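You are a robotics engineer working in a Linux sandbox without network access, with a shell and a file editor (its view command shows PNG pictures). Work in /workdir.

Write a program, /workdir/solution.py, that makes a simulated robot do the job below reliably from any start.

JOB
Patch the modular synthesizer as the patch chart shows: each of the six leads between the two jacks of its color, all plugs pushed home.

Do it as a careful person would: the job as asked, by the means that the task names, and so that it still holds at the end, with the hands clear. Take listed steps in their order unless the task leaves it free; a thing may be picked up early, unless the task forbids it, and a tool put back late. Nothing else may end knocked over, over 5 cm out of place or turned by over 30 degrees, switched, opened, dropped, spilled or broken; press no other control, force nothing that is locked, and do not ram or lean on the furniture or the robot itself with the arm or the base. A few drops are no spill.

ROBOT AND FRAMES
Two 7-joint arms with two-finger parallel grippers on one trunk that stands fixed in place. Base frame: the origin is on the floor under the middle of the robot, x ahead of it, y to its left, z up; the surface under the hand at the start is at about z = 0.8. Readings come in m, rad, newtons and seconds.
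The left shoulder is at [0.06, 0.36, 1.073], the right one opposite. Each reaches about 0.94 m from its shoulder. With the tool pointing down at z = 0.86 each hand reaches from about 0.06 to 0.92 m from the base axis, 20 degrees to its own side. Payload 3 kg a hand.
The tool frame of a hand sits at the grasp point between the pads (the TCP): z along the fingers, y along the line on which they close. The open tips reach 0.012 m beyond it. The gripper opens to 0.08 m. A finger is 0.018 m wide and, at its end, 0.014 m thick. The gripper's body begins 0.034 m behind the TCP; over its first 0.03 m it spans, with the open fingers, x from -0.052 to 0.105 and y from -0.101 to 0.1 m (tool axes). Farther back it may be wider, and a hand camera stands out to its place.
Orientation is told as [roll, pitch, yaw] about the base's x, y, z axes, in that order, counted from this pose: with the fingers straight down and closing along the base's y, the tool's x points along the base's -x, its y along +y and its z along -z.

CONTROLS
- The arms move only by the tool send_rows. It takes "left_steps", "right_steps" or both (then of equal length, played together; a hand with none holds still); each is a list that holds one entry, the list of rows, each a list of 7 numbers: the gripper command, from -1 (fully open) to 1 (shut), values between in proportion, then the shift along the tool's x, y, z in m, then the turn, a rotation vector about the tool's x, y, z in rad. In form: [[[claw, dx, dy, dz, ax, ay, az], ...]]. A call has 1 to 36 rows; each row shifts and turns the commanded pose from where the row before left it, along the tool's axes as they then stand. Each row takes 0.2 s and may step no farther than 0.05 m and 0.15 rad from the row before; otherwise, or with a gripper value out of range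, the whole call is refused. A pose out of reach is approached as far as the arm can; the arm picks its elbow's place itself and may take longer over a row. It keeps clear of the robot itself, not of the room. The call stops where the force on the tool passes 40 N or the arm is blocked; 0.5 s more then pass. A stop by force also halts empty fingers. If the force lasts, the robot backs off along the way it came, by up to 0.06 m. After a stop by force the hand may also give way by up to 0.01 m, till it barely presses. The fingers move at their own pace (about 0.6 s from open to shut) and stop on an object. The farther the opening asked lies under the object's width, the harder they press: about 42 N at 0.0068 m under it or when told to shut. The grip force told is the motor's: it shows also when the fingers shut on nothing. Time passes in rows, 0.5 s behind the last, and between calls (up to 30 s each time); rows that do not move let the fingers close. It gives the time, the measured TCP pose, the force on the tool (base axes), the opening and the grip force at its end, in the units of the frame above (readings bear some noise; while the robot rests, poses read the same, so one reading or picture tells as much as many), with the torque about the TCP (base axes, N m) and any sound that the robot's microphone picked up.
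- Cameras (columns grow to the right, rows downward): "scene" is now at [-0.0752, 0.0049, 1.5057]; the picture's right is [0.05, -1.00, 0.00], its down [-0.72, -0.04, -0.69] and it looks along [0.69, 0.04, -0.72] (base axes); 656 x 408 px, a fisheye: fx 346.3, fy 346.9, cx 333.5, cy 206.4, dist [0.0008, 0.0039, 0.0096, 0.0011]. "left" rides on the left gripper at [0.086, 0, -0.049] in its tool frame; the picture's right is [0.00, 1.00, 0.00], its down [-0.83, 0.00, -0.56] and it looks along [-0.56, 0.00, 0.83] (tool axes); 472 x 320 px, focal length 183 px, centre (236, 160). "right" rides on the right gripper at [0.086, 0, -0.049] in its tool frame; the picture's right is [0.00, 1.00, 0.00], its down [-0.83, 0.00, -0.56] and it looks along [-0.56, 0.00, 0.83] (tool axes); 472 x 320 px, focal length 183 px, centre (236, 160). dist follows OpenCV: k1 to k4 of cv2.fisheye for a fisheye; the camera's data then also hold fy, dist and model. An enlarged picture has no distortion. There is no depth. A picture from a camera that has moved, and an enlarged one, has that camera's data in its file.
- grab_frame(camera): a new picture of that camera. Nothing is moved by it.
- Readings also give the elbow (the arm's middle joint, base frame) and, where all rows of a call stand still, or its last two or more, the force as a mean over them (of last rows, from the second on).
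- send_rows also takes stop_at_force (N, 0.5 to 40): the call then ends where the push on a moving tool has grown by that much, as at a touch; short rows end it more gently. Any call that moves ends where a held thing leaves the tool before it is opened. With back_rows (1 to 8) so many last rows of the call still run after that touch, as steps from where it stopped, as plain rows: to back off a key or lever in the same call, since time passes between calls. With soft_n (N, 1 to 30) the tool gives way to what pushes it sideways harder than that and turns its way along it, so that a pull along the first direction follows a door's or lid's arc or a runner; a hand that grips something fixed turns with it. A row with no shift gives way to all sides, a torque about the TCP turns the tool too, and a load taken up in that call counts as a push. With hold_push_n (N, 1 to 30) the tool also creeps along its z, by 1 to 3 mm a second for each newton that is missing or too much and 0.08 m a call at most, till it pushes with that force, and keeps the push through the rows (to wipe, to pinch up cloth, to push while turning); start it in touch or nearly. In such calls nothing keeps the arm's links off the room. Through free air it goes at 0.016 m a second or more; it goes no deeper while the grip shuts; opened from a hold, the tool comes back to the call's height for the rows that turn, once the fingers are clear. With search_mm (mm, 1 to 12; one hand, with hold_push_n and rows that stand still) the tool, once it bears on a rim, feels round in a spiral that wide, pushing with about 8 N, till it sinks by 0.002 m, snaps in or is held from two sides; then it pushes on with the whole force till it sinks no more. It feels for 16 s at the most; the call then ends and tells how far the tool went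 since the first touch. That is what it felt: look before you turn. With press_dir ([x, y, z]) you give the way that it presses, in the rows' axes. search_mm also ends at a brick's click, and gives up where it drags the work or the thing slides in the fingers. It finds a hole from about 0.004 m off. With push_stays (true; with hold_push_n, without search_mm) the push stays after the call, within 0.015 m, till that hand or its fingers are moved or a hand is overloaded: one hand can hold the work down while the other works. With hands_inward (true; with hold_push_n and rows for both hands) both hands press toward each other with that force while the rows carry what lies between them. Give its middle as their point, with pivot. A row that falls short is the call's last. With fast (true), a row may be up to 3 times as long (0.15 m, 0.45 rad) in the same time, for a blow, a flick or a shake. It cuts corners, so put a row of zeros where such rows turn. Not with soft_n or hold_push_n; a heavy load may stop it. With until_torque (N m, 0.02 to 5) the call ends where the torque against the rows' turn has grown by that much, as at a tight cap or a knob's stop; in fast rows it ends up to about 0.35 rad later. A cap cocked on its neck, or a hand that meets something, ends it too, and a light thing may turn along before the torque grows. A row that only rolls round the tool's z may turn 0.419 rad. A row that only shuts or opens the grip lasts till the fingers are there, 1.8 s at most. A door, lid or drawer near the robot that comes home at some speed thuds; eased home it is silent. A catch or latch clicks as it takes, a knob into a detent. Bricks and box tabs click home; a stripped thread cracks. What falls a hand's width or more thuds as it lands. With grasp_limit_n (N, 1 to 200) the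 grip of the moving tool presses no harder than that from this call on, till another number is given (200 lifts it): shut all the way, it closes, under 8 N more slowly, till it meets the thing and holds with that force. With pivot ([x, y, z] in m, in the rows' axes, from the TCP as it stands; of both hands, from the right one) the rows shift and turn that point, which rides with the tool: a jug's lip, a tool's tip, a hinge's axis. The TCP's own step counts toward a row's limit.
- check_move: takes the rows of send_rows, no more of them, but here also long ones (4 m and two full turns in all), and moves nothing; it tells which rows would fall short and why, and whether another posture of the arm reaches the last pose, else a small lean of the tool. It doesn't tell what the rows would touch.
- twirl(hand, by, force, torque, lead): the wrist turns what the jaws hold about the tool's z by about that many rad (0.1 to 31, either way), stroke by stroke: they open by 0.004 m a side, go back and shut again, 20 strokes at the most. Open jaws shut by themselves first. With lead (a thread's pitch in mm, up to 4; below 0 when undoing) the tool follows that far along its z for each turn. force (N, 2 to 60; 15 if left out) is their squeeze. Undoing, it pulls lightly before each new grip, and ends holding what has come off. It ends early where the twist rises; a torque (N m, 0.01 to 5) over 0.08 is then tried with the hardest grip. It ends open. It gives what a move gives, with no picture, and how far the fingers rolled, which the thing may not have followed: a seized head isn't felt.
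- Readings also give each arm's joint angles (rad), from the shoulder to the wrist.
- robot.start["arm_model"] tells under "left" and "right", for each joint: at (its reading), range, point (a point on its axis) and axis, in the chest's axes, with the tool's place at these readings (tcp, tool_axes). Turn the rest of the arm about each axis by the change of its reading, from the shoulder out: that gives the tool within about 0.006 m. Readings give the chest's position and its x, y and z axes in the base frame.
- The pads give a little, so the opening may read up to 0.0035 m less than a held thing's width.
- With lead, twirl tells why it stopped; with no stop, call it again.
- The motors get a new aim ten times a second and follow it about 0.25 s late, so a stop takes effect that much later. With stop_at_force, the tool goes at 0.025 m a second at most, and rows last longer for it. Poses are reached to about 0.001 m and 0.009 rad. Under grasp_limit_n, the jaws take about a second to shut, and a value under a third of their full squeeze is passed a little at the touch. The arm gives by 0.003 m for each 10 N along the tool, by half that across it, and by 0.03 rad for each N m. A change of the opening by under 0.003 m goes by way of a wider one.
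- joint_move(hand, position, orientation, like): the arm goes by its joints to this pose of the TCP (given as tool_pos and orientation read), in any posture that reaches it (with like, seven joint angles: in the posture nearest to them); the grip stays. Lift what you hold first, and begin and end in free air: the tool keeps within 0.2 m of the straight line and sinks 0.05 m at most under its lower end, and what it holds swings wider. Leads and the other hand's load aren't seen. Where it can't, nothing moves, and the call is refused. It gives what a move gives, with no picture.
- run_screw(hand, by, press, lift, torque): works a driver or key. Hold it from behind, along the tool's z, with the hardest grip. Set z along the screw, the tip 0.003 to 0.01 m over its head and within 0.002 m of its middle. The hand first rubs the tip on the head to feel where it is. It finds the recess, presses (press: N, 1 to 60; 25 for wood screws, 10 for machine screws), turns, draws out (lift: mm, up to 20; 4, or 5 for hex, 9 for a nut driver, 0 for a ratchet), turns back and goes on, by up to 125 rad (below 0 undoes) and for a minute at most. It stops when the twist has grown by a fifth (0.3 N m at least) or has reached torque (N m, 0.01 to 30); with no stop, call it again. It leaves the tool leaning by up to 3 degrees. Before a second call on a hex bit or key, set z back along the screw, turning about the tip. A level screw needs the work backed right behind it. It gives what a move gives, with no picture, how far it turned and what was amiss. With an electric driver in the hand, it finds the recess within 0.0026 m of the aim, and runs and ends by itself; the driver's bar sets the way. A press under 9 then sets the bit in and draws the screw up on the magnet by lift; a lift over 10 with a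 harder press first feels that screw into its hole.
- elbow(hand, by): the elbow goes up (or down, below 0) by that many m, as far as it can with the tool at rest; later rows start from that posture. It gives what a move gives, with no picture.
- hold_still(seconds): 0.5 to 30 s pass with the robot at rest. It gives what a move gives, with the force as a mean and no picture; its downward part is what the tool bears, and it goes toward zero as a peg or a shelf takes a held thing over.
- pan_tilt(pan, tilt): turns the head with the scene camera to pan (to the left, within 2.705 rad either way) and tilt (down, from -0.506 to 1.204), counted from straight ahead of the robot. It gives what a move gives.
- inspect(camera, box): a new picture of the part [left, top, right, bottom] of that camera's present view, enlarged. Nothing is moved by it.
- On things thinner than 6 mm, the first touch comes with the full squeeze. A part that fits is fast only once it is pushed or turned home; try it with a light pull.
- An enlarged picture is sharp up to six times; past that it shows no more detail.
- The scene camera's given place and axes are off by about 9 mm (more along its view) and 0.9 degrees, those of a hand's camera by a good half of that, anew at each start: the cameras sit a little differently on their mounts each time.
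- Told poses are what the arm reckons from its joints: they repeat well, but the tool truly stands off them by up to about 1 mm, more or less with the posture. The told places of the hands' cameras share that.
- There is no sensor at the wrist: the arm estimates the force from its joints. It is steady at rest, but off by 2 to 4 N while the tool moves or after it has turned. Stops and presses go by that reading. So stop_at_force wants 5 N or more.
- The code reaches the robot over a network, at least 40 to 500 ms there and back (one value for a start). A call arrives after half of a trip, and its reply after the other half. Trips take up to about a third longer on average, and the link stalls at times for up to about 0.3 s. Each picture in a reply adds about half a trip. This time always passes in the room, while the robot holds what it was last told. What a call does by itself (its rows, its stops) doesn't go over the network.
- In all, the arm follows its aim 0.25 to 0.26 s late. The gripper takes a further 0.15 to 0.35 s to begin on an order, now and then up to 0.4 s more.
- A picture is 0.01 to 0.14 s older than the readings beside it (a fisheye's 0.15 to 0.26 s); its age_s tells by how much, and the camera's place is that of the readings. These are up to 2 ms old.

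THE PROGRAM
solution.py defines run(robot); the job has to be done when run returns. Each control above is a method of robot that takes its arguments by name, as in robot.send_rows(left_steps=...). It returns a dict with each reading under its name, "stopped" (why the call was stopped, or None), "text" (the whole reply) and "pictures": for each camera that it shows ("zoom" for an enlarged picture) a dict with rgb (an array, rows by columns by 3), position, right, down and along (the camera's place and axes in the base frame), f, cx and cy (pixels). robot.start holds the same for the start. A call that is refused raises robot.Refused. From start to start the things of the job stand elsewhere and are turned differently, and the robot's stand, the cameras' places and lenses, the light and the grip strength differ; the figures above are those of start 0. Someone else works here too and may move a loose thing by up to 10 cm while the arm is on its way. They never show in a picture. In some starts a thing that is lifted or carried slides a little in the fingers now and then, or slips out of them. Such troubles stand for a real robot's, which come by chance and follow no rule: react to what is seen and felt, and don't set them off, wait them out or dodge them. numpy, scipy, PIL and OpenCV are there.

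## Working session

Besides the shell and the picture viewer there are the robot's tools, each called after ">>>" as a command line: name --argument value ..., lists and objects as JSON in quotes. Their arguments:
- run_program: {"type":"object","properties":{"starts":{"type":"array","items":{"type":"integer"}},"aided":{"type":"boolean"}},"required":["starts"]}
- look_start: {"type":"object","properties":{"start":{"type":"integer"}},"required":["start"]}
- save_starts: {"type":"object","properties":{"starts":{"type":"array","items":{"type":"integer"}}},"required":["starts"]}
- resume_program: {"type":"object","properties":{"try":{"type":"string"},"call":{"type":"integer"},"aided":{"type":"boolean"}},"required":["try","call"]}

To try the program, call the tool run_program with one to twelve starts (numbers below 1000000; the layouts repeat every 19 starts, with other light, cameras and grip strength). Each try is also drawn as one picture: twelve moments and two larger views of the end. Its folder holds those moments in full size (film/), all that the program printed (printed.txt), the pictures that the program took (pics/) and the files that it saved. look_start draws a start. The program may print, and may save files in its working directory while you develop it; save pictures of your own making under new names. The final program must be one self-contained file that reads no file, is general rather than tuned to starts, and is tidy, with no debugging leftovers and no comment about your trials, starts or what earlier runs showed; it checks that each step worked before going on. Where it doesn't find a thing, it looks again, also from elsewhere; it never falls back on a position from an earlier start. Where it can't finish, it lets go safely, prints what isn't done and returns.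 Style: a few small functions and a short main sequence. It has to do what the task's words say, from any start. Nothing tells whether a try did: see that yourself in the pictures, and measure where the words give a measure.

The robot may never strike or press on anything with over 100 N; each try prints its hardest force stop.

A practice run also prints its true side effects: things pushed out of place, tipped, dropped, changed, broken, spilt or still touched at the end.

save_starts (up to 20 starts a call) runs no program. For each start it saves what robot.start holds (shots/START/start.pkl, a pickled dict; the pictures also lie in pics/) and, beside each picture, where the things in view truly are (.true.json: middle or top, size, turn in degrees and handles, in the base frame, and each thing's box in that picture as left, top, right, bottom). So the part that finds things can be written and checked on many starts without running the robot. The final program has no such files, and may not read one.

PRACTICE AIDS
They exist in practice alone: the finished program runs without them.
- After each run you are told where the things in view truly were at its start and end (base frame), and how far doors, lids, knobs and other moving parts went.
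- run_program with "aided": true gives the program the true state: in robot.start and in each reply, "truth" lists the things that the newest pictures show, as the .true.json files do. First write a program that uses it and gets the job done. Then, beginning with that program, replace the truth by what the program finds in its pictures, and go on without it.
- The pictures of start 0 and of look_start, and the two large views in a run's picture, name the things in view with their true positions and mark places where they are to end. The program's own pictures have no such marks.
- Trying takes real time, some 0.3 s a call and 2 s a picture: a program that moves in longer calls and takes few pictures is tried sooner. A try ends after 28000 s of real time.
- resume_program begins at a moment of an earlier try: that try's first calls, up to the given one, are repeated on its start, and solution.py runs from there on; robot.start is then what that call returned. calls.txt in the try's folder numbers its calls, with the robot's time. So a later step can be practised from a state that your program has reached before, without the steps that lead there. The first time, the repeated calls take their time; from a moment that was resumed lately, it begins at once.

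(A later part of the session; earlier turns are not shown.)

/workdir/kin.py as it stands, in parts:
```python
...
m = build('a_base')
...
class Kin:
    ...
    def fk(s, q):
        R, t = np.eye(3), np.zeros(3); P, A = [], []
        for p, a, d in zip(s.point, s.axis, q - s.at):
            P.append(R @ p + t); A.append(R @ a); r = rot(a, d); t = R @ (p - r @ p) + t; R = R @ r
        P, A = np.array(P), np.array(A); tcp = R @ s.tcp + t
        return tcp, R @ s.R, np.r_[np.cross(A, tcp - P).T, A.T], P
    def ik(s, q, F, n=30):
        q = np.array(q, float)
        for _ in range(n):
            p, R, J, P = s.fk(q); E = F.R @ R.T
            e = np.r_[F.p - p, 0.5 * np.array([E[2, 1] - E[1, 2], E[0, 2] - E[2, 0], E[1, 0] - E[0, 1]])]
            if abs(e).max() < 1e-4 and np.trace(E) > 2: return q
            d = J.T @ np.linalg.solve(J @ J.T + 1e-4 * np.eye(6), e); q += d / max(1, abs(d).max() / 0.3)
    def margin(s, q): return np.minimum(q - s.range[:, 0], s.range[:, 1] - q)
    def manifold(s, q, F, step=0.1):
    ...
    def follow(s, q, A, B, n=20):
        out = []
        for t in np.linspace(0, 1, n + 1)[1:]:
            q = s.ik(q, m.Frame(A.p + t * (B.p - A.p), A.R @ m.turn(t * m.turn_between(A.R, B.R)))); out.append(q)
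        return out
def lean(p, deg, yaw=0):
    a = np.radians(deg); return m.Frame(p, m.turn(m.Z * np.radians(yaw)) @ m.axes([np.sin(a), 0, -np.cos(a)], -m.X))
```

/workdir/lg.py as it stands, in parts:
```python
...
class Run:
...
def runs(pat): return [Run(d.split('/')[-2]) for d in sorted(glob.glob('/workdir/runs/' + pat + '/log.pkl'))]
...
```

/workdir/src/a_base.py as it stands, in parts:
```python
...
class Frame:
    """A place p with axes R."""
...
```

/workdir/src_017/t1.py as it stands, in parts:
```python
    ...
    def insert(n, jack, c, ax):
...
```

```bash
cd /workdir; for s in 26 29 37 54 22; do echo == $s; grep -n "Setback\|pop\|40 N\|blocked\|REFUSED\|SHORT\|thud\|leaves\|left the" runs/018_start$s/printed.txt | cut -c1-230; done; grep -n "^-- \|Setback\|heard" runs/018_start31/printed.txt | sed -n '20,200p' | cut -c1-130
```

```text
== 26
209:   #380 pick_up/take send_rows ['stopped in row 5 (left hand): the force on the tool passed its limit at 40 N (the readings are from after the stop); the commanded']
== 29
== 37
210:   #388 pick_up/take send_rows ['stopped in row 5 (left hand): the force on the tool passed its limit at 40 N (the readings are from after the stop); the commanded']
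211:   #389 pick_up/take send_rows ['stopped in row 1 (left hand): the force on the tool passed its limit at 40 N (the readings are from after the stop); the commanded']
== 54
156:   #306 pick_up/take send_rows ['stopped in row 1 (left hand): the force on the tool passed its limit at 40 N (the readings are from after the stop); the commanded']
== 22
103:-- check_plugs #213 t 365.5
111:-- pick_up blue #216 t 370.4
123:-- catch blue #232 t 399.8
128:-- plug_in blue 12 #244 t 416.8
132:Setback: a move was cut short (out of reach).
135:-- plug_in blue 12 #249 t 426.4
139:   #262 plug_in/push_home send_rows ['heard: snap']
143:-- hand_over blue 12 #265 t 451.7
148:-- plug_in blue 4 #272 t 466.0
152:   #285 plug_in/push_home send_rows ['heard: snap']
157:-- check_plugs #295 t 512.5
167:-- pick_up yellow #298 t 518.1
179:-- catch yellow #314 t 545.5
184:-- plug_in yellow 1 #326 t 564.0
189:Setback: a move was cut short (out of reach).
192:-- plug_in yellow 1 #339 t 583.1
197:Setback: a move was cut short (out of reach).
200:-- plug_in yellow 1 #352 t 602.5
205:Setback: a move was cut short (out of reach).
208:-- plug_in yellow 1 #365 t 621.8
213:Setback: a move was cut short (out of reach).
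216:-- lay_down #373 t 633.7
219:-- check_plugs #386 t 671.3
229:-- pick_up yellow #389 t 676.1
241:-- catch yellow #405 t 705.3
246:-- plug_in yellow 1 #417 t 723.5
252:Setback: the pin did not find the jack.
255:-- plug_in yellow 1 #436 t 769.2
260:Setback: a move was cut short (out of reach).
263:-- plug_in yellow 1 #449 t 788.6
268:Setback: a move was cut short (out of reach).
271:-- plug_in yellow 1 #457 t 802.0
276:Setback: a move was cut short (out of reach).
279:-- lay_down #465 t 813.8
282:-- check_plugs #478 t 850.0
292:-- pick_up yellow #481 t 854.9
304:-- catch yellow #497 t 882.2
306:Setback: the yellow plug is not where it was expected.
307:-- catch yellow #503 t 891.5
309:Setback: the yellow plug is not where it was expected.
310:-- catch yellow #509 t 898.3
312:Setback: the yellow plug is not where it was expected.
313:-- catch yellow #515 t 905.0
315:Setback: the yellow plug is not where it was expected.
316:-- lay_down #521 t 911.8
319:-- check_plugs #533 t 944.9
329:-- pick_up green #536 t 949.7
339:-- catch green #551 t 976.6
344:-- plug_in green 10 #563 t 993.1
350:Setback: a move was cut short (out of reach).
353:-- plug_in green 10 #571 t 1007.0
358:   #584 plug_in/push_home send_rows ['the right tool went since the first touch: [0.0001, 0.0001, -0.0064]', 'heard: snap', 's
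362:-- hand_over green 10 #588 t 1034.8
367:-- plug_in green 2 #595 t 1049.1
371:   #608 plug_in/push_home send_rows ['heard: snap']
376:-- check_plugs #618 t 1091.7
388:-- pick_up red #621 t 1096.6
398:-- catch red #636 t 1124.5
403:-- plug_in red 9 #648 t 1142.6
408:Setback: a move was cut short (out of reach).
411:-- plug_in red 9 #656 t 1154.0
416:Setback: a move was cut short (out of reach).
419:-- plug_in red 9 #664 t 1165.4
424:Setback: a move was cut short (out of reach).
427:-- plug_in red 9 #672 t 1177.2
432:Setback: a move was cut short (out of reach).
435:-- lay_down #680 t 1188.7
438:-- check_plugs #693 t 1224.8
450:-- pick_up red #696 t 1229.7
457:Setback: the hand missed the plug.
458:-- pick_up red #712 t 1257.7
468:-- catch red #727 t 1284.9
473:-- plug_in red 9 #739 t 1302.4
478:Setback: a move was cut short (out of reach).
481:-- plug_in red 9 #747 t 1314.0
486:Setback: a move was cut short (out of reach).
489:-- plug_in red 9 #755 t 1325.5
494:Setback: a move was cut short (out of reach).
497:-- lay_down #763 t 1337.3
500:-- check_plugs #776 t 1373.3
512:-- pick_up red #779 t 1378.1
520:-- catch red #793 t 1404.6
525:-- plug_in red 9 #805 t 1422.3
530:Setback: a move was cut short (out of reach).
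533:-- plug_in red 9 #813 t 1433.7
538:Setback: a move was cut short (out of reach).
541:-- plug_in red 9 #821 t 1445.2
546:Setback: a move was cut short (out of reach).
549:-- plug_in red 9 #829 t 1456.6
554:Setback: a move was cut short (out of reach).
557:-- lay_down #837 t 1468.2
560:-- check_plugs #850 t 1502.6
```

View /workdir/runs/018_start31/film.png

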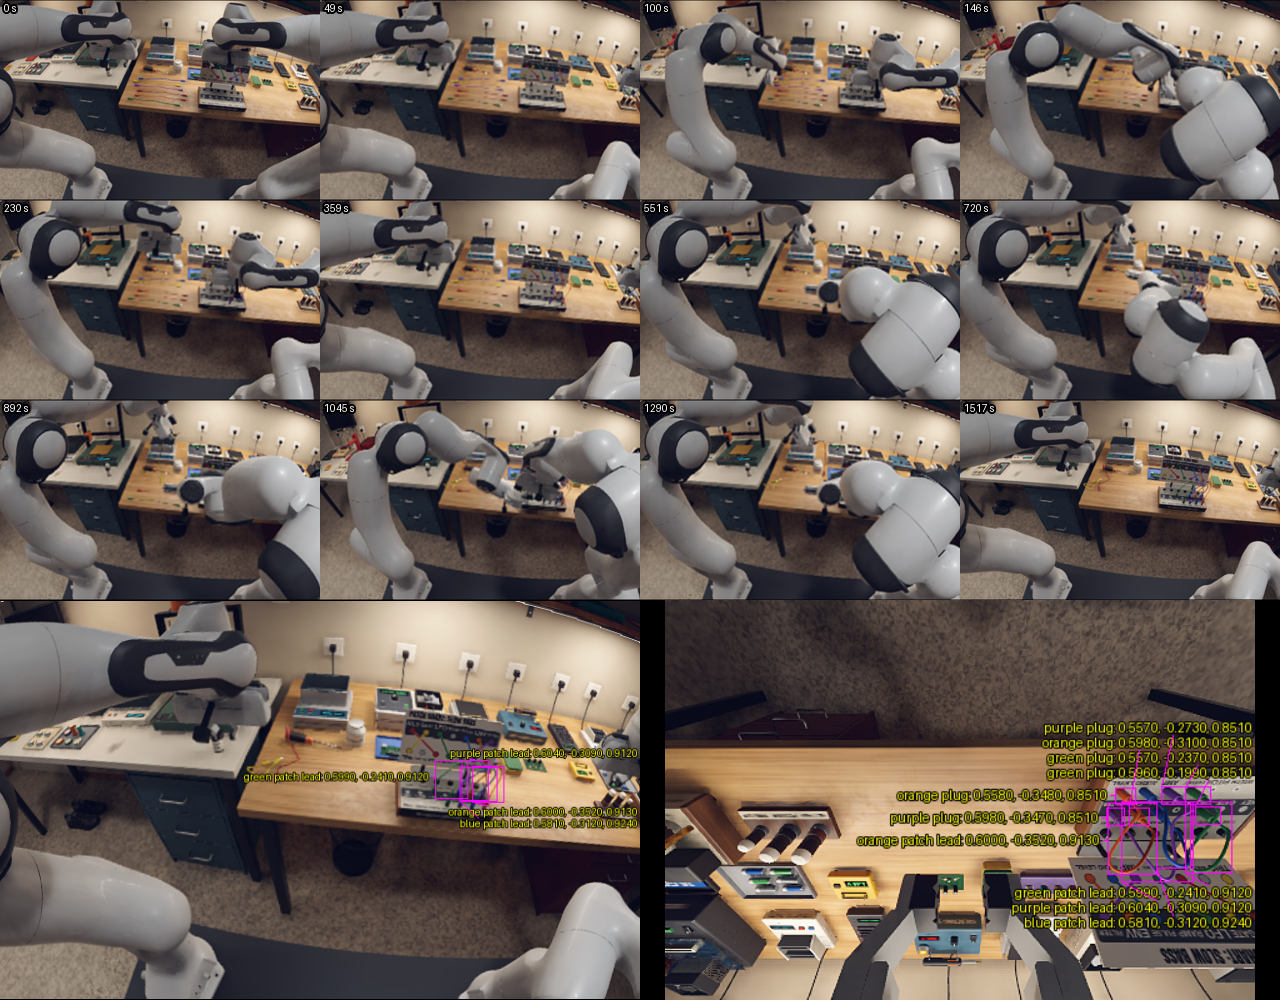

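```bash
cd /workdir && sed -n '128,134p;184,199p;246,254p;344,357p;403,410p' runs/018_start31/printed.txt | cut -c1-260; cat kin.py; python - <<'E'
from lg import *
r=Run('018_start31')
for c in r.log['calls']:
    if c['n'] in (245,334,335,567,652): print(c['n'],[l for l in c['text'].split('\n') if not l.startswith(('left_','right_','left j','right j','chest','head '))])
E
```

```text
-- plug_in blue 12 #244 t 416.8
   #245 plug_in/carry send_rows ['right hand out of reach, approached as far as the arm can: row 13 (row 13: joint 6 at its end (1 is at the shoulder); short by 0.0']
   SHORT by [-0.    -0.084  0.002] r [ 0.511 -0.226  0.93 ] F [-0.1, 2.1, 0.1] gap 0.0108 q [-1.4, -0.4, 1.8, 2.9, 0.0, -0.6, 0.6] el [0.12, -0.2, 1.35]
   SHORT by [-0.001 -0.057  0.001] l [ 0.512 -0.053  0.985] F [-1.7, -1.5, -0.9] gap 0.0106 q [0.0, 0.2, 0.7, 2.2, 1.1, 0.5, -1.9] el [0.2, 0.31, 1.36]
Setback: a move was cut short (out of reach).
   marks [15] [0.2 0.  0.1 0.6]
   panel [0.5773, -0.2353, 0.8404] 0.54
-- plug_in yellow 1 #326 t 564.0
   marks [16] [-1.6 -0.2  0.8 -3.2]
   fit plug_in yellow z97 [-0.9 -0.9  0.3] [ 1.2 -0.1] [0.79 0.49]
   #334 plug_in send_rows ['right hand out of reach, approached as far as the arm can: row 3 (row 3: joint 6 at its end (1 is at the shoulder); short by 0.006']
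   SHORT by [ 0.084  0.001 -0.006] r [ 0.509 -0.162  0.886] F [-1.2, 0.4, -1.5] gap 0.0108 q [-1.4, -0.7, 2.0, 2.8, -0.1, -0.6, 1.0] el [0.09, -0.11, 1.28]
Setback: a move was cut short (out of reach).
   marks [17] [-0.5  0.2 -0.2  2.9]
   panel [0.5772, -0.2352, 0.8404] 0.56
-- plug_in yellow 1 #339 t 583.1
   marks [16] [-1.5 -0.1  0.9 -3.2]
   fit plug_in yellow z101 [-1.3 -0.2 -0.1] [-0. -0.] [0.76 0.4 ]
   #347 plug_in send_rows ['right hand out of reach, approached as far as the arm can: row 1 (row 1: joint 6 at its end (1 is at the shoulder); short by 0.003']
   SHORT by [ 0.085  0.    -0.013] r [ 0.507 -0.162  0.893] F [-0.4, 0.8, -1.5] gap 0.0108 q [-1.4, -0.7, 2.0, 2.8, -0.1, -0.6, 1.0] el [0.09, -0.12, 1.29]
Setback: a move was cut short (out of reach).
   marks [18] [-0.3  0.1 -0.4  3.2]
   panel [0.5774, -0.2352, 0.8404] 0.56
-- plug_in yellow 1 #417 t 723.5
   marks [16] [-1.5 -0.2  0.9 -3.7]
   fit plug_in yellow z122 [-0.8  1.6 -0.3] [-1.1  0. ] [0.76 0.57]
   marks [5, 13] [0.4 0.  0.3 0.4]
   #429 plug_in/push_home send_rows ["stopped in row 7 (right hand): the force on the tool changed by as much as was asked; the commanded pose now lies on the row's lin"]
   #430 plug_in/push_home send_rows ['the right tool went since the first touch: [0.0005, 0.001, -0.0004]']
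Setback: the pin did not find the jack.
   marks [18] [ 1.1  0.4 -0.5  2.7]
   panel [0.5773, -0.2352, 0.8404] 0.54
-- plug_in green 10 #563 t 993.1
   #564 plug_in/carry send_rows ['right hand out of reach, approached as far as the arm can: row 13 (row 13: joint 6 at its end (1 is at the shoulder); short by 0.0']
   marks [18] [-1.1 -0.2  1.  -2.8]
   #567 plug_in/carry send_rows ['right hand out of reach, approached as far as the arm can: row 1 (row 1: joint 6 at its end (1 is at the shoulder); short by 0.017']
   SHORT by [-0.    -0.009 -0.038] r [ 0.508 -0.228  0.931] F [-0.3, 0.5, -0.1] gap 0.0108 q [-1.4, -0.4, 1.9, 2.9, 0.1, -0.6, 0.5] el [0.12, -0.21, 1.36]
   SHORT by [ 0.004 -0.003 -0.022] l [ 0.511 -0.038  0.963] F [-0.5, -0.4, -1.4] gap 0.0106 q [0.3, 0.2, 0.3, 2.2, 1.2, 0.6, -2.0] el [0.19, 0.29, 1.36]
Setback: a move was cut short (out of reach).
   marks [16] [-0.9  0.  -0.1  2.2]
   panel [0.5772, -0.2353, 0.8404] 0.52
-- plug_in green 10 #571 t 1007.0
   marks [18] [-1.1 -0.2  0.8 -2.6]
   fit plug_in green z163 [ 1.5 -1.3  0.1] [0.5 0.4] [0.52 0.59]
   marks [0, 17] [ 0.3 -0.1  0.6 -0.3]
   #583 plug_in/push_home send_rows ["stopped in row 6 (right hand): the force on the tool changed by as much as was asked; the commanded pose now lies on the row's lin"]
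-- plug_in red 9 #648 t 1142.6
   marks [17] [-1.4 -0.2  0.9 -2.5]
   #652 plug_in/carry send_rows ['right hand out of reach, approached as far as the arm can: row 1 (row 1: joint 6 at its end (1 is at the shoulder); short by 0.004']
   SHORT by [-0.    -0.001 -0.026] r [ 0.506 -0.197  0.923] F [0.3, -0.1, -0.9] gap 0.0106 q [-1.4, -0.5, 1.9, 2.8, -0.0, -0.6, 0.7] el [0.1, -0.17, 1.34]
   SHORT by [ 0.003 -0.003 -0.023] l [ 0.511 -0.001  0.963] F [-0.6, -1.5, -1.1] gap 0.0106 q [0.1, 0.2, 0.5, 2.3, 1.2, 0.6, -2.0] el [0.18, 0.31, 1.37]
Setback: a move was cut short (out of reach).
   marks [15] [-0.7  0.  -0.2  2.3]
   panel [0.5771, -0.2353, 0.8404] 0.55
import pickle, numpy as np
from data import build
m = build('a_base')
np.set_printoptions(precision=2, suppress=True, linewidth=220)
S = pickle.load(open('/workdir/shots/0/start.pkl', 'rb'))
def rot(a, t):
    K = np.array([[0, -a[2], a[1]], [a[2], 0, -a[0]], [-a[1], a[0], 0]]); return np.eye(3) + np.sin(t) * K + (1 - np.cos(t)) * K @ K
class Kin:
    def __init__(s, hand):
        M = S['arm_model'][hand]; s.at, s.range, s.point, s.axis, s.tcp = (np.array(M[k]) for k in ('at', 'range', 'point', 'axis', 'tcp')); s.R = np.array(M['tool_axes']).T
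        s.axis = m.unit(s.axis); s.point = s.point + [0, 0, 1.073]; s.tcp = s.tcp + [0, 0, 1.073]
    def fk(s, q):
        R, t = np.eye(3), np.zeros(3); P, A = [], []
        for p, a, d in zip(s.point, s.axis, q - s.at):
            P.append(R @ p + t); A.append(R @ a); r = rot(a, d); t = R @ (p - r @ p) + t; R = R @ r
        P, A = np.array(P), np.array(A); tcp = R @ s.tcp + t
        return tcp, R @ s.R, np.r_[np.cross(A, tcp - P).T, A.T], P
    def ik(s, q, F, n=30):
        q = np.array(q, float)
        for _ in range(n):
            p, R, J, P = s.fk(q); E = F.R @ R.T
            e = np.r_[F.p - p, 0.5 * np.array([E[2, 1] - E[1, 2], E[0, 2] - E[2, 0], E[1, 0] - E[0, 1]])]
            if abs(e).max() < 1e-4 and np.trace(E) > 2: return q
            d = J.T @ np.linalg.solve(J @ J.T + 1e-4 * np.eye(6), e); q += d / max(1, abs(d).max() / 0.3)
    def margin(s, q): return np.minimum(q - s.range[:, 0], s.range[:, 1] - q)
    def manifold(s, q, F, step=0.1):
        out = [q]
        for sign in (1, -1):
            c = q.copy(); last = None
            for _ in range(150):
                n = np.linalg.svd(s.fk(c)[2])[2][-1]; n = n * (sign * np.sign(n[np.argmax(abs(n))]) if last is None else np.sign(n @ last)); last = n
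                c = s.ik(c + step * n, F)
                if c is None or s.margin(c).min() < 0: break
                out = out + [c] if sign > 0 else [c] + out
        return out
    def follow(s, q, A, B, n=20):
        out = []
        for t in np.linspace(0, 1, n + 1)[1:]:
            q = s.ik(q, m.Frame(A.p + t * (B.p - A.p), A.R @ m.turn(t * m.turn_between(A.R, B.R)))); out.append(q)
        return out
def lean(p, deg, yaw=0):
    a = np.radians(deg); return m.Frame(p, m.turn(m.Z * np.radians(yaw)) @ m.axes([np.sin(a), 0, -np.cos(a)], -m.X))
245 ['t: 420.4', 'right hand out of reach, approached as far as the arm can: row 13 (row 13: joint 6 at its end (1 is at the shoulder); short by 0.028 m and 0.0 rad)', 'stops so far: 1, the hardest at 40 N']
334 ['t: 573.7', 'right hand out of reach, approached as far as the arm can: row 3 (row 3: joint 6 at its end (1 is at the shoulder); short by 0.006 m and 0.017 rad)', 'stops so far: 1, the hardest at 40 N']
335 ['t: 577.9', 'stops so far: 1, the hardest at 40 N']
567 ['t: 1000.2', 'right hand out of reach, approached as far as the arm can: row 1 (row 1: joint 6 at its end (1 is at the shoulder); short by 0.017 m and 0.0 rad)', 'stops so far: 1, the hardest at 40 N']
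652 ['t: 1148.7', 'right hand out of reach, approached as far as the arm can: row 1 (row 1: joint 6 at its end (1 is at the shoulder); short by 0.004 m and 0.0 rad)', 'stops so far: 1, the hardest at 40 N']
```

```bash
cd /workdir && cat > my/q.py <<'E'
import sys; sys.path.insert(0,'/workdir')
from lg import *
r=Run(sys.argv[1]); last=None; h=sys.argv[4] if len(sys.argv)>4 else 'right'
for c in r.log['calls']:
    if int(sys.argv[2])<=c['n']<=int(sys.argv[3]) and h+'_elbow' in c:
        q=np.array(c[h+'_joint angles'])
        if last is None or abs(q-last).max()>0.12:
            print(c['n'],c['where'][-24:].ljust(24),np.round(c[h+'_tool_pos'],2),q.round(2),np.round(c[h+'_elbow'],2)); last=q
E
python my/q.py 018_start31 55 105; python my/q.py 018_start31 294 335;  python my/q.py 018_start29 290 345; python - <<'E'
from kin import *
K=Kin('right'); print(K.range.T)
import lg
for r in lg.runs('01[78]_*'):
    S=r.log['states'][min(r.log['states'])]
    Q=np.array([c['right_joint angles'] for c in r.log['calls'] if 'right_elbow' in c and c['n']>60]); L=np.array([c['left_joint angles'] for c in r.log['calls'] if 'right_elbow' in c and c['n']>60])
    print(r.name,np.round(S['panel'][0][:2],2),'R',K.margin(Q).min(0),'L',Kin('left').margin(L).min(0))
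E
```

```text
55 pick_up/find_lying_plug  [ 0.5  -0.22  1.  ] [-1.53  0.62  1.91  2.47 -0.82  0.99  0.92] [ 0.14 -0.52  1.35]
70 catch                    [ 0.52 -0.02  0.94] [-1.17 -0.68  1.76  2.41 -0.91 -0.09  1.8 ] [ 0.05 -0.13  1.31]
74 catch                    [ 0.56 -0.02  0.94] [-1.3  -0.81  1.8   2.32 -0.86 -0.21  1.81] [ 0.07 -0.1   1.28]
78 catch/take               [ 0.6  -0.02  0.94] [-1.49 -0.77  1.92  2.2  -0.87 -0.16  1.74] [ 0.12 -0.11  1.28]
81 plug_in/carry            [ 0.51 -0.23  0.93] [-1.38 -0.48  1.76  2.87 -0.08 -0.58  0.67] [ 0.11 -0.19  1.35]
82 step_back                [ 0.48 -0.23  0.97] [-0.86 -0.44  1.27  2.97 -0.05 -0.44  0.61] [ 0.04 -0.22  1.37]
83 watch_panel              [ 0.5 -0.3  1. ] [ 0.41 -0.28 -0.33  2.6   0.14  0.71 -0.01] [ 0.06 -0.39  1.4 ]
86 plug_in/carry            [ 0.51 -0.35  0.93] [-1.24 -0.79  1.55  2.7   2.4   0.5  -1.7 ] [ 0.07 -0.12  1.3 ]
89 plug_in/carry            [ 0.51 -0.35  0.89] [-1.36 -0.86  1.7   2.7   2.54  0.58 -1.75] [ 0.09 -0.1   1.27]
93 plug_in                  [ 0.59 -0.35  0.88] [-1.66 -0.93  1.88  2.43  2.48  0.57 -1.68] [ 0.16 -0.1   1.24]
101 plug_in/back_out         [ 0.51 -0.35  0.88] [-1.4  -0.89  1.76  2.68  2.59  0.61 -1.77] [ 0.1  -0.09  1.26]
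102 hand_over                [ 0.45 -0.28  0.99] [-1.08 -0.56  1.09  2.52  0.86  1.3  -0.42] [ 0.06 -0.21  1.36]
105 hand_over/take_over/take [ 0.48 -0.27  0.96] [-1.27 -0.35  1.33  2.46  0.83  1.13 -0.38] [ 0.11 -0.25  1.38]
294 park/park                [ 0.45 -0.6   1.1 ] [-1.35 -0.41  0.72  2.31  0.29  1.16 -0.78] [ 0.1  -0.28  1.39]
295 park/park                [ 0.45 -0.6   1.1 ] [-2.18  1.05  2.01  2.23 -0.91  1.56  0.16] [-0.03 -0.61  1.26]
296 check_plugs/watch_panel  [ 0.5  -0.22  1.  ] [-1.53  0.63  1.91  2.46 -0.83  1.01  0.93] [ 0.14 -0.52  1.34]
316 catch                    [ 0.52 -0.02  0.94] [-1.16 -0.69  1.75  2.42 -0.88 -0.1   1.77] [ 0.05 -0.13  1.31]
320 catch                    [ 0.56 -0.02  0.94] [-1.29 -0.8   1.79  2.33 -0.85 -0.18  1.77] [ 0.07 -0.11  1.28]
324 catch/take               [ 0.6  -0.02  0.94] [-1.47 -0.78  1.9   2.21 -0.84 -0.17  1.71] [ 0.11 -0.11  1.28]
327 plug_in/carry            [ 0.51 -0.16  0.94] [-1.22 -0.82  1.59  2.74 -0.66 -0.52  1.44] [ 0.06 -0.11  1.29]
330 plug_in/carry            [ 0.51 -0.16  0.89] [-1.34 -0.83  1.81  2.75 -0.38 -0.58  1.26] [ 0.08 -0.1   1.27]
334 plug_in                  [ 0.51 -0.16  0.89] [-1.4  -0.75  1.96  2.76 -0.07 -0.57  0.99] [ 0.09 -0.11  1.28]
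335 plug_in/back_out         [ 0.42 -0.16  0.91] [-0.94 -0.69  1.75  3.    0.07 -0.5   0.98] [-0.   -0.14  1.31]
290 pick_up/find_lying_plug  [ 0.54 -0.23  1.  ] [-1.37  0.6   1.75  2.34 -0.86  1.04  0.88] [ 0.17 -0.51  1.34]
306 catch                    [ 0.57 -0.03  0.94] [-0.39  0.48  1.08  2.23 -1.84  0.81  2.07] [ 0.25 -0.36  1.34]
318 catch/take               [ 0.65 -0.04  0.94] [-0.34  0.63  0.97  2.03 -1.95  0.8   1.99] [ 0.29 -0.37  1.3 ]
321 plug_in/carry            [ 0.55 -0.17  0.93] [-1.12  0.63  1.49  2.53 -2.13  0.82  2.01] [ 0.22 -0.5   1.32]
324 plug_in/carry            [ 0.55 -0.17  0.89] [-1.06  0.88  1.4   2.53 -2.28  1.01  1.96] [ 0.25 -0.54  1.26]
328 plug_in                  [ 0.63 -0.18  0.87] [-0.96  1.1   1.29  2.29 -2.37  1.01  1.79] [ 0.29 -0.55  1.2 ]
336 plug_in/back_out         [ 0.55 -0.17  0.88] [-1.08  1.03  1.39  2.56 -2.38  1.12  1.92] [ 0.26 -0.57  1.22]
337 hand_over                [ 0.49 -0.1   0.99] [-1.07  1.23  1.68  2.27 -0.94  1.16  1.27] [ 0.27 -0.58  1.19]
344 plug_in/carry            [ 0.55 -0.14  0.94] [-0.98  0.97  1.54  2.25 -1.29  1.13  1.3 ] [ 0.28 -0.53  1.25]
[[-2.86 -1.73 -2.86  0.1  -2.86 -0.58 -3.65]
 [ 2.86  1.73  2.86  3.04  2.86  3.12  2.08]]
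017_start21 [ 0.58 -0.17] R [ 0.679  0.285  0.778  0.25   0.337  1.225 -0.002] L [2.19  0.958 2.014 0.541 1.34  0.955 1.468]
017_start57 [ 0.65 -0.21] R [0.659 0.393 0.808 0.505 0.286 1.22  0.005] L [2.045 0.754 1.741 0.541 1.385 0.958 1.623]
017_start63 [ 0.69 -0.39] R [0.551 0.614 0.827 0.648 0.352 0.766 0.234] L [2.118 0.309 1.583 0.539 2.197 0.873 1.48 ]
017_start70 [ 0.58 -0.34] R [0.523 0.524 0.82  0.251 0.253 0.749 0.002] L [2.002 0.468 1.347 0.543 1.117 0.464 1.437]
018_start22 [ 0.65 -0.35] R [0.488 0.524 0.809 0.498 0.303 0.93  0.066] L [2.059 0.44  1.618 0.545 1.787 0.902 1.499]
018_start26 [ 0.64 -0.31] R [0.591 0.447 0.827 0.484 0.35  1.045 0.054] L [2.009 0.539 1.649 0.543 1.687 0.936 1.56 ]
018_start29 [ 0.62 -0.25] R [0.651 0.386 0.809 0.402 0.268 1.182 0.004] L [2.057 0.697 1.701 0.541 1.45  0.943 1.602]
018_start31 [ 0.58 -0.24] R [ 0.67   0.443  0.701  0.005  0.165 -0.01  -0.017] L [2.188 0.834 1.761 0.543 1.153 0.881 1.526]
018_start37 [ 0.64 -0.23] R [ 0.644  0.382  0.808  0.485  0.307  1.135 -0.002] L [1.995 0.709 1.707 0.543 1.378 0.936 1.583]
018_start54 [ 0.68 -0.34] R [0.574 0.522 0.837 0.618 0.368 0.991 0.126] L [2.028 0.396 1.696 0.543 2.094 1.119 1.539]
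```

```bash
cd /workdir && cat > my/k2.py <<'E'
import sys; sys.path.insert(0,'/workdir')
from kin import *
K=Kin('right')
def show(name,F,q0=[-0.6,0.8,1.2,2.3,-1.9,0.9,2.0],skip=3):
    q=K.ik(q0,F,80); rg=K.range.copy(); K.range[6,1]=2.6
    M=K.manifold(q,F); K.range=rg; print(name)
    for c in M[::skip]:
        e=K.fk(c)[3][3]
        if e[2]>0.95 and c[1]>-0.2: print('   ',c,'el',e,'margin %.2f'%K.margin(c).min())
show('catch near',lean([0.52,-0.02,0.94],48))
show('lane red',lean([0.51,-0.2,0.885],48))
show('b2',lean([0.6,-0.16,0.86],48))
for yaw in (-25,25,45): show('catch yaw %d'%yaw,lean([0.53,-0.02,0.94],48,yaw),skip=5)
E
python my/k2.py
```

```text
catch near
    [ 2.27  1.66 -1.45  2.33  1.79  0.71 -0.1 ] el [-0.08 -0.07  1.03] margin 0.07
    [ 2.24  1.45 -1.4   2.32  1.71  0.53 -0.14] el [-0.07 -0.06  1.1 ] margin 0.28
    [ 2.19  1.25 -1.33  2.31  1.62  0.35 -0.17] el [-0.05 -0.06  1.15] margin 0.48
    [ 2.13  1.06 -1.25  2.31  1.51  0.17 -0.17] el [-0.03 -0.07  1.21] margin 0.67
    [ 2.07  0.9  -1.17  2.33  1.35  0.02 -0.1 ] el [-0.   -0.09  1.24] margin 0.60
    [ 2.02  0.81 -1.12  2.37  1.14 -0.06  0.05] el [ 0.02 -0.1   1.27] margin 0.52
    [ 2.01  0.76 -1.12  2.41  0.92 -0.1   0.23] el [ 0.02 -0.11  1.28] margin 0.48
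    [ 2.01  0.74 -1.15  2.45  0.7  -0.12  0.43] el [ 0.03 -0.11  1.28] margin 0.46
    [ 2.01  0.73 -1.19  2.47  0.47 -0.13  0.62] el [ 0.03 -0.12  1.29] margin 0.45
    [ 2.01  0.73 -1.23  2.49  0.25 -0.13  0.81] el [ 0.03 -0.12  1.29] margin 0.44
    [ 2.02  0.72 -1.27  2.5   0.02 -0.13  1.  ] el [ 0.03 -0.12  1.29] margin 0.44
    [ 2.01  0.72 -1.32  2.49 -0.21 -0.13  1.19] el [ 0.04 -0.12  1.3 ] margin 0.44
    [ 2.01  0.72 -1.35  2.48 -0.43 -0.13  1.39] el [ 0.04 -0.13  1.3 ] margin 0.45
    [ 2.    0.71 -1.38  2.45 -0.66 -0.12  1.58] el [ 0.04 -0.13  1.3 ] margin 0.46
    [ 1.98  0.7  -1.39  2.42 -0.88 -0.1   1.77] el [ 0.05 -0.13  1.31] margin 0.30
    [ 1.95  0.66 -1.39  2.38 -1.11 -0.07  1.96] el [ 0.06 -0.14  1.31] margin 0.12
    [ 1.91  0.58 -1.34  2.34 -1.32  0.    2.12] el [ 0.07 -0.16  1.33] margin -0.04
    [ 1.82  0.44 -1.23  2.32 -1.48  0.13  2.2 ] el [ 0.1  -0.19  1.35] margin -0.12
    [ 1.67  0.32 -1.05  2.31 -1.56  0.24  2.22] el [ 0.12 -0.21  1.36] margin -0.14
    [ 1.48  0.25 -0.85  2.31 -1.61  0.32  2.21] el [ 0.13 -0.23  1.37] margin -0.14
    [ 1.28  0.21 -0.64  2.31 -1.64  0.38  2.21] el [ 0.14 -0.25  1.37] margin -0.13
    [ 1.08  0.18 -0.43  2.32 -1.66  0.42  2.2 ] el [ 0.15 -0.26  1.37] margin -0.12
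    [ 0.87  0.17 -0.21  2.32 -1.68  0.45  2.2 ] el [ 0.16 -0.27  1.37] margin -0.12
    [ 0.67  0.17  0.    2.32 -1.69  0.48  2.19] el [ 0.17 -0.28  1.37] margin -0.11
    [ 0.46  0.17  0.22  2.32 -1.7   0.51  2.19] el [ 0.17 -0.29  1.37] margin -0.11
    [ 0.25  0.18  0.43  2.32 -1.72  0.55  2.18] el [ 0.18 -0.29  1.37] margin -0.10
    [ 0.05  0.21  0.64  2.32 -1.74  0.59  2.17] el [ 0.19 -0.3   1.37] margin -0.09
    [-0.15  0.25  0.85  2.33 -1.76  0.64  2.16] el [ 0.2  -0.32  1.37] margin -0.08
    [-0.34  0.32  1.06  2.33 -1.79  0.72  2.14] el [ 0.21 -0.34  1.36] margin -0.06
    [-0.5   0.44  1.24  2.34 -1.85  0.83  2.11] el [ 0.24 -0.37  1.35] margin -0.03
    [-0.6   0.62  1.37  2.35 -1.91  0.99  2.06] el [ 0.27 -0.4   1.32] margin 0.02
    [-0.65  0.82  1.45  2.37 -2.    1.15  1.99] el [ 0.3  -0.44  1.28] margin 0.08
    [-0.68  1.03  1.51  2.39 -2.09  1.32  1.92] el [ 0.32 -0.47  1.23] margin 0.16
    [-0.69  1.24  1.56  2.4  -2.19  1.48  1.83] el [ 0.34 -0.49  1.18] margin 0.24
    [-0.7   1.45  1.59  2.42 -2.3   1.63  1.74] el [ 0.35 -0.5   1.11] margin 0.28
    [-0.7   1.65  1.61  2.45 -2.43  1.76  1.62] el [ 0.35 -0.5   1.05] margin 0.08
lane red
    [-0.49  0.14  0.81  2.56 -2.4   0.45  2.59] el [ 0.18 -0.35  1.38] margin -0.51
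    [-0.69  0.17  1.01  2.57 -2.38  0.49  2.54] el [ 0.18 -0.37  1.38] margin -0.46
    [-0.89  0.25  1.2   2.58 -2.36  0.54  2.46] el [ 0.19 -0.39  1.37] margin -0.38
    [-1.05  0.38  1.34  2.61 -2.33  0.64  2.33] el [ 0.2  -0.44  1.36] margin -0.25
    [-1.14  0.57  1.41  2.63 -2.33  0.77  2.18] el [ 0.21 -0.49  1.33] margin -0.11
    [-1.2   0.77  1.44  2.66 -2.34  0.91  2.04] el [ 0.22 -0.54  1.29] margin 0.04
    [-1.25  0.99  1.45  2.69 -2.38  1.05  1.9 ] el [ 0.22 -0.59  1.24] margin 0.18
    [-1.28  1.2   1.44  2.71 -2.43  1.19  1.76] el [ 0.22 -0.62  1.18] margin 0.32
    [-1.32  1.42  1.42  2.73 -2.51  1.32  1.61] el [ 0.22 -0.64  1.11] margin 0.30
    [-1.36  1.63  1.38  2.75 -2.6   1.43  1.47] el [ 0.2  -0.65  1.04] margin 0.10
b2
    [ 0.27  0.37  0.07  2.22 -2.33  0.37  2.58] el [ 0.24 -0.3   1.34] margin -0.50
    [ 0.07  0.38  0.27  2.24 -2.31  0.42  2.5 ] el [ 0.25 -0.32  1.34] margin -0.43
    [-0.13  0.41  0.47  2.25 -2.3   0.48  2.43] el [ 0.26 -0.35  1.33] margin -0.35
    [-0.33  0.45  0.67  2.27 -2.29  0.54  2.35] el [ 0.26 -0.37  1.33] margin -0.27
    [-0.51  0.53  0.85  2.29 -2.28  0.62  2.25] el [ 0.27 -0.41  1.32] margin -0.18
    [-0.67  0.65  1.02  2.31 -2.29  0.72  2.15] el [ 0.28 -0.45  1.3 ] margin -0.07
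    [-0.81  0.8   1.15  2.33 -2.32  0.84  2.03] el [ 0.29 -0.49  1.27] margin 0.05
    [-0.91  0.99  1.25  2.36 -2.36  0.97  1.9 ] el [ 0.29 -0.53  1.22] margin 0.18
    [-0.98  1.19  1.31  2.38 -2.42  1.1   1.77] el [ 0.29 -0.57  1.17] margin 0.31
    [-1.04  1.4   1.35  2.4  -2.49  1.23  1.63] el [ 0.29 -0.59  1.11] margin 0.33
    [-1.09  1.61  1.38  2.42 -2.58  1.34  1.49] el [ 0.28 -0.6   1.04] margin 0.11
catch yaw -25
    [ 2.21  1.71 -1.51  2.2   1.3   0.86  0.59] el [-0.06 -0.06  1.02] margin 0.01
    [ 2.18  1.42 -1.42  2.23  1.02  0.62  0.71] el [-0.05 -0.06  1.11] margin 0.31
    [ 2.14  1.17 -1.35  2.27  0.69  0.45  0.91] el [-0.03 -0.07  1.18] margin 0.56
    [ 2.1   0.99 -1.32  2.31  0.32  0.36  1.17] el [-0.01 -0.08  1.23] margin 0.73
    [ 2.05  0.83 -1.31  2.32 -0.06  0.34  1.44] el [ 0.02 -0.1   1.27] margin 0.64
    [ 1.98  0.68 -1.26  2.3  -0.44  0.38  1.71] el [ 0.05 -0.13  1.3 ] margin 0.37
    [ 1.84  0.51 -1.13  2.26 -0.78  0.49  1.94] el [ 0.08 -0.16  1.33] margin 0.14
    [ 1.6   0.36 -0.87  2.23 -1.02  0.61  2.08] el [ 0.12 -0.2   1.35] margin -0.00
    [ 1.28  0.28 -0.53  2.22 -1.14  0.71  2.14] el [ 0.14 -0.22  1.36] margin -0.06
    [ 0.95  0.25 -0.18  2.21 -1.22  0.79  2.18] el [ 0.16 -0.24  1.36] margin -0.10
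    [ 0.61  0.25  0.18  2.21 -1.29  0.86  2.2 ] el [ 0.18 -0.26  1.36] margin -0.12
    [ 0.28  0.28  0.53  2.2  -1.36  0.93  2.22] el [ 0.2  -0.28  1.36] margin -0.14
    [-0.04  0.37  0.88  2.19 -1.45  1.05  2.24] el [ 0.23 -0.3   1.35] margin -0.16
    [-0.29  0.56  1.18  2.19 -1.58  1.24  2.25] el [ 0.27 -0.34  1.32] margin -0.17
    [-0.42  0.85  1.39  2.2  -1.76  1.5   2.22] el [ 0.32 -0.39  1.27] margin -0.15
    [-0.47  1.17  1.53  2.22 -1.97  1.78  2.16] el [ 0.36 -0.42  1.19] margin -0.08
    [-0.47  1.49  1.63  2.24 -2.2   2.03  2.03] el [ 0.38 -0.43  1.1 ] margin 0.04
catch yaw 25
    [ 0.68  0.23 -0.12  2.18 -2.46  0.12  2.57] el [ 0.18 -0.27  1.36] margin -0.49
    [ 0.35  0.22  0.21  2.21 -2.37  0.17  2.42] el [ 0.19 -0.29  1.36] margin -0.35
    [ 0.01  0.25  0.55  2.23 -2.3   0.23  2.29] el [ 0.21 -0.32  1.36] margin -0.22
    [-0.31  0.32  0.88  2.26 -2.24  0.31  2.15] el [ 0.22 -0.35  1.36] margin -0.07
    [-0.59  0.48  1.17  2.3  -2.19  0.45  1.96] el [ 0.25 -0.39  1.34] margin 0.11
    [-0.76  0.77  1.36  2.35 -2.19  0.67  1.75] el [ 0.28 -0.46  1.29] margin 0.33
    [-0.84  1.11  1.47  2.39 -2.25  0.92  1.54] el [ 0.31 -0.52  1.21] margin 0.54
    [-0.88  1.47  1.53  2.43 -2.35  1.17  1.34] el [ 0.32 -0.55  1.1 ] margin 0.26
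catch yaw 45
    [-0.97  1.7   1.5   2.4  -2.28  0.98  0.81] el [ 0.3  -0.57  1.03] margin 0.03
    [-0.93  1.34  1.44  2.36 -2.21  0.72  1.03] el [ 0.31 -0.56  1.13] margin 0.38
    [-0.85  1.01  1.35  2.31 -2.21  0.47  1.27] el [ 0.3  -0.52  1.23] margin 0.65
    [-0.73  0.73  1.22  2.25 -2.29  0.27  1.56] el [ 0.29 -0.46  1.29] margin 0.52
    [-0.57  0.55  1.07  2.19 -2.48  0.13  1.9 ] el [ 0.27 -0.41  1.32] margin 0.18
    [-0.4   0.45  0.94  2.14 -2.72  0.07  2.25] el [ 0.25 -0.37  1.34] margin -0.18
```

```bash
cd /workdir && cat > my/k3.py <<'E'
import sys; sys.path.insert(0,'/workdir')
from kin import *
import lg
from scipy.spatial.transform import Rotation
np.set_printoptions(precision=2)
K=Kin('right'); r=lg.Run(sys.argv[1]); last=None
for c in r.log['calls']:
    if int(sys.argv[2])<=c['n']<=int(sys.argv[3]) and 'right_elbow' in c:
        q=np.array(c['right_joint angles']); F=m.Frame(c['right_tool_pos'],Rotation.from_euler('xyz',c['right_orientation']).as_matrix()@m.DOWN)
        if last is not None and abs(q-last[0]).max()>0.1:
            p=K.follow(last[0],last[1],F)[-1]; print(c['n'],c['t'],c['where'][-20:].ljust(20),q,p,'dz %.3f'%(K.fk(q)[3][3]-K.fk(p)[3][3])[2])
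        last=q,F
E
python my/k3.py 018_start54 295 375; python my/k3.py 017_start21 440 510; grep -n "elbow" runs/*/calls.txt | head -5
```

```text
325 515.8 catch                [-0.64  0.63  1.15  2.15 -1.93  0.81  1.92] [-0.64  0.64  1.15  2.15 -1.93  0.82  1.92] dz 0.001
329 519.7 catch                [-0.62  0.72  1.09  2.06 -2.05  0.8   1.95] [-0.61  0.71  1.09  2.06 -2.05  0.79  1.95] dz -0.002
333 524.9 catch/take           [-0.55  0.79  1.04  1.92 -2.03  0.79  1.84] [-0.56  0.79  1.04  1.92 -2.04  0.8   1.84] dz 0.001
336 532.1 plug_in/carry        [-1.11  0.55  1.28  2.35 -2.13  0.61  1.95] [-1.03  0.44  1.18  2.33 -2.12  0.52  2.03] dz -0.015
339 535.7 plug_in/carry        [-1.12  0.81  1.29  2.36 -2.27  0.8   1.9 ] [-1.03  0.65  1.19  2.34 -2.25  0.68  2.01] dz -0.032
343 542.0 plug_in              [-1.    1.06  1.21  2.1  -2.31  0.83  1.71] [-0.95  0.96  1.15  2.09 -2.29  0.76  1.78] dz -0.023
352 557.5 plug_in/back_out     [-1.15  0.95  1.29  2.39 -2.38  0.9   1.87] [-1.15  0.95  1.29  2.39 -2.38  0.9   1.87] dz 0.000
353 561.0 hand_over            [-1.16  1.09  1.59  2.15 -0.79  1.12  1.04] [-1.16  1.17  1.62  2.14 -0.87  1.18  1.08] dz 0.022
356 566.0 _over/take_over/take [-1.08  1.15  1.48  2.07 -0.84  1.04  1.  ] [-1.08  1.15  1.48  2.07 -0.83  1.04  1.  ] dz -0.001
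360 573.6 plug_in/carry        [-1.02  0.84  1.4   2.12 -1.18  0.99  1.09] [-1.03  0.86  1.41  2.12 -1.19  1.    1.1 ] dz 0.004
367 581.2 plug_in              [-0.85  0.96  1.22  1.95 -1.27  0.96  1.07] [-0.86  0.97  1.22  1.95 -1.27  0.96  1.07] dz 0.000
375 592.2 plug_in/back_out     [-0.94  0.91  1.26  2.1  -1.29  0.93  1.15] [-0.93  0.89  1.25  2.11 -1.28  0.92  1.14] dz -0.003
442 689.1 park                 [-1.99  1.41  2.07  2.2  -1.13  1.86  0.32] [-2.02  1.36  2.06  2.21 -1.1   1.82  0.3 ] dz -0.013
443 690.6 park                 [-2.18  1.06  2.01  2.23 -0.91  1.56  0.16] [-1.99  1.41  2.07  2.2  -1.13  1.86  0.32] dz 0.095
444 694.4 ck_plugs/watch_panel [-1.21  0.38  1.76  2.32 -0.65  0.99  0.96] [-1.2   0.38  1.76  2.32 -0.65  0.99  0.96] dz 0.000
460 720.9 tch_with_right/catch [-0.1   0.56  1.    2.09 -1.71  0.99  2.07] [-0.03  0.51  0.91  2.08 -1.67  0.93  2.08] dz -0.007
471 735.7 plug_in/carry        [-0.92  0.85  1.43  2.55 -2.17  1.14  2.08] [-0.46  0.26  0.97  2.49 -2.02  0.65  2.37] dz -0.095
475 740.7 plug_in              [-0.89  1.05  1.37  2.44 -2.26  1.22  1.94] [-0.84  0.9   1.32  2.43 -2.2   1.11  2.01] dz -0.039
483 751.6 plug_in/back_out     [-0.93  1.09  1.43  2.57 -2.27  1.32  1.97] [-0.92  1.02  1.42  2.56 -2.24  1.27  2.01] dz -0.019
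484 755.1 hand_over            [-0.87  1.33  1.68  2.25 -1.11  1.18  1.54] [-0.85  1.47  1.72  2.24 -1.21  1.28  1.58] dz 0.039
488 760.3 hand_over/take       [-0.81  1.4   1.59  2.14 -1.09  1.17  1.44] [-0.81  1.4   1.59  2.14 -1.09  1.17  1.44] dz 0.001
492 769.0 plug_in/carry        [-0.22  0.67  1.02  1.98 -0.97  1.    2.07] [-0.41  1.04  1.35  1.95 -1.31  1.32  2.2 ] dz 0.077
496 775.9 plug_in              [-0.35  0.76  0.98  1.89 -0.93  0.96  1.83] [-0.36  0.77  0.99  1.89 -0.94  0.97  1.84] dz 0.002
507 790.9 plug_in/back_out     [-0.25  0.7   1.03  1.98 -0.92  0.95  2.02] [-0.25  0.71  1.03  1.98 -0.92  0.96  2.02] dz 0.001
510 794.0 step_back            [-0.28  0.54  1.07  2.07 -0.76  0.94  1.98] [-0.33  0.6   1.14  2.06 -0.83  0.98  2.02] dz 0.009
```

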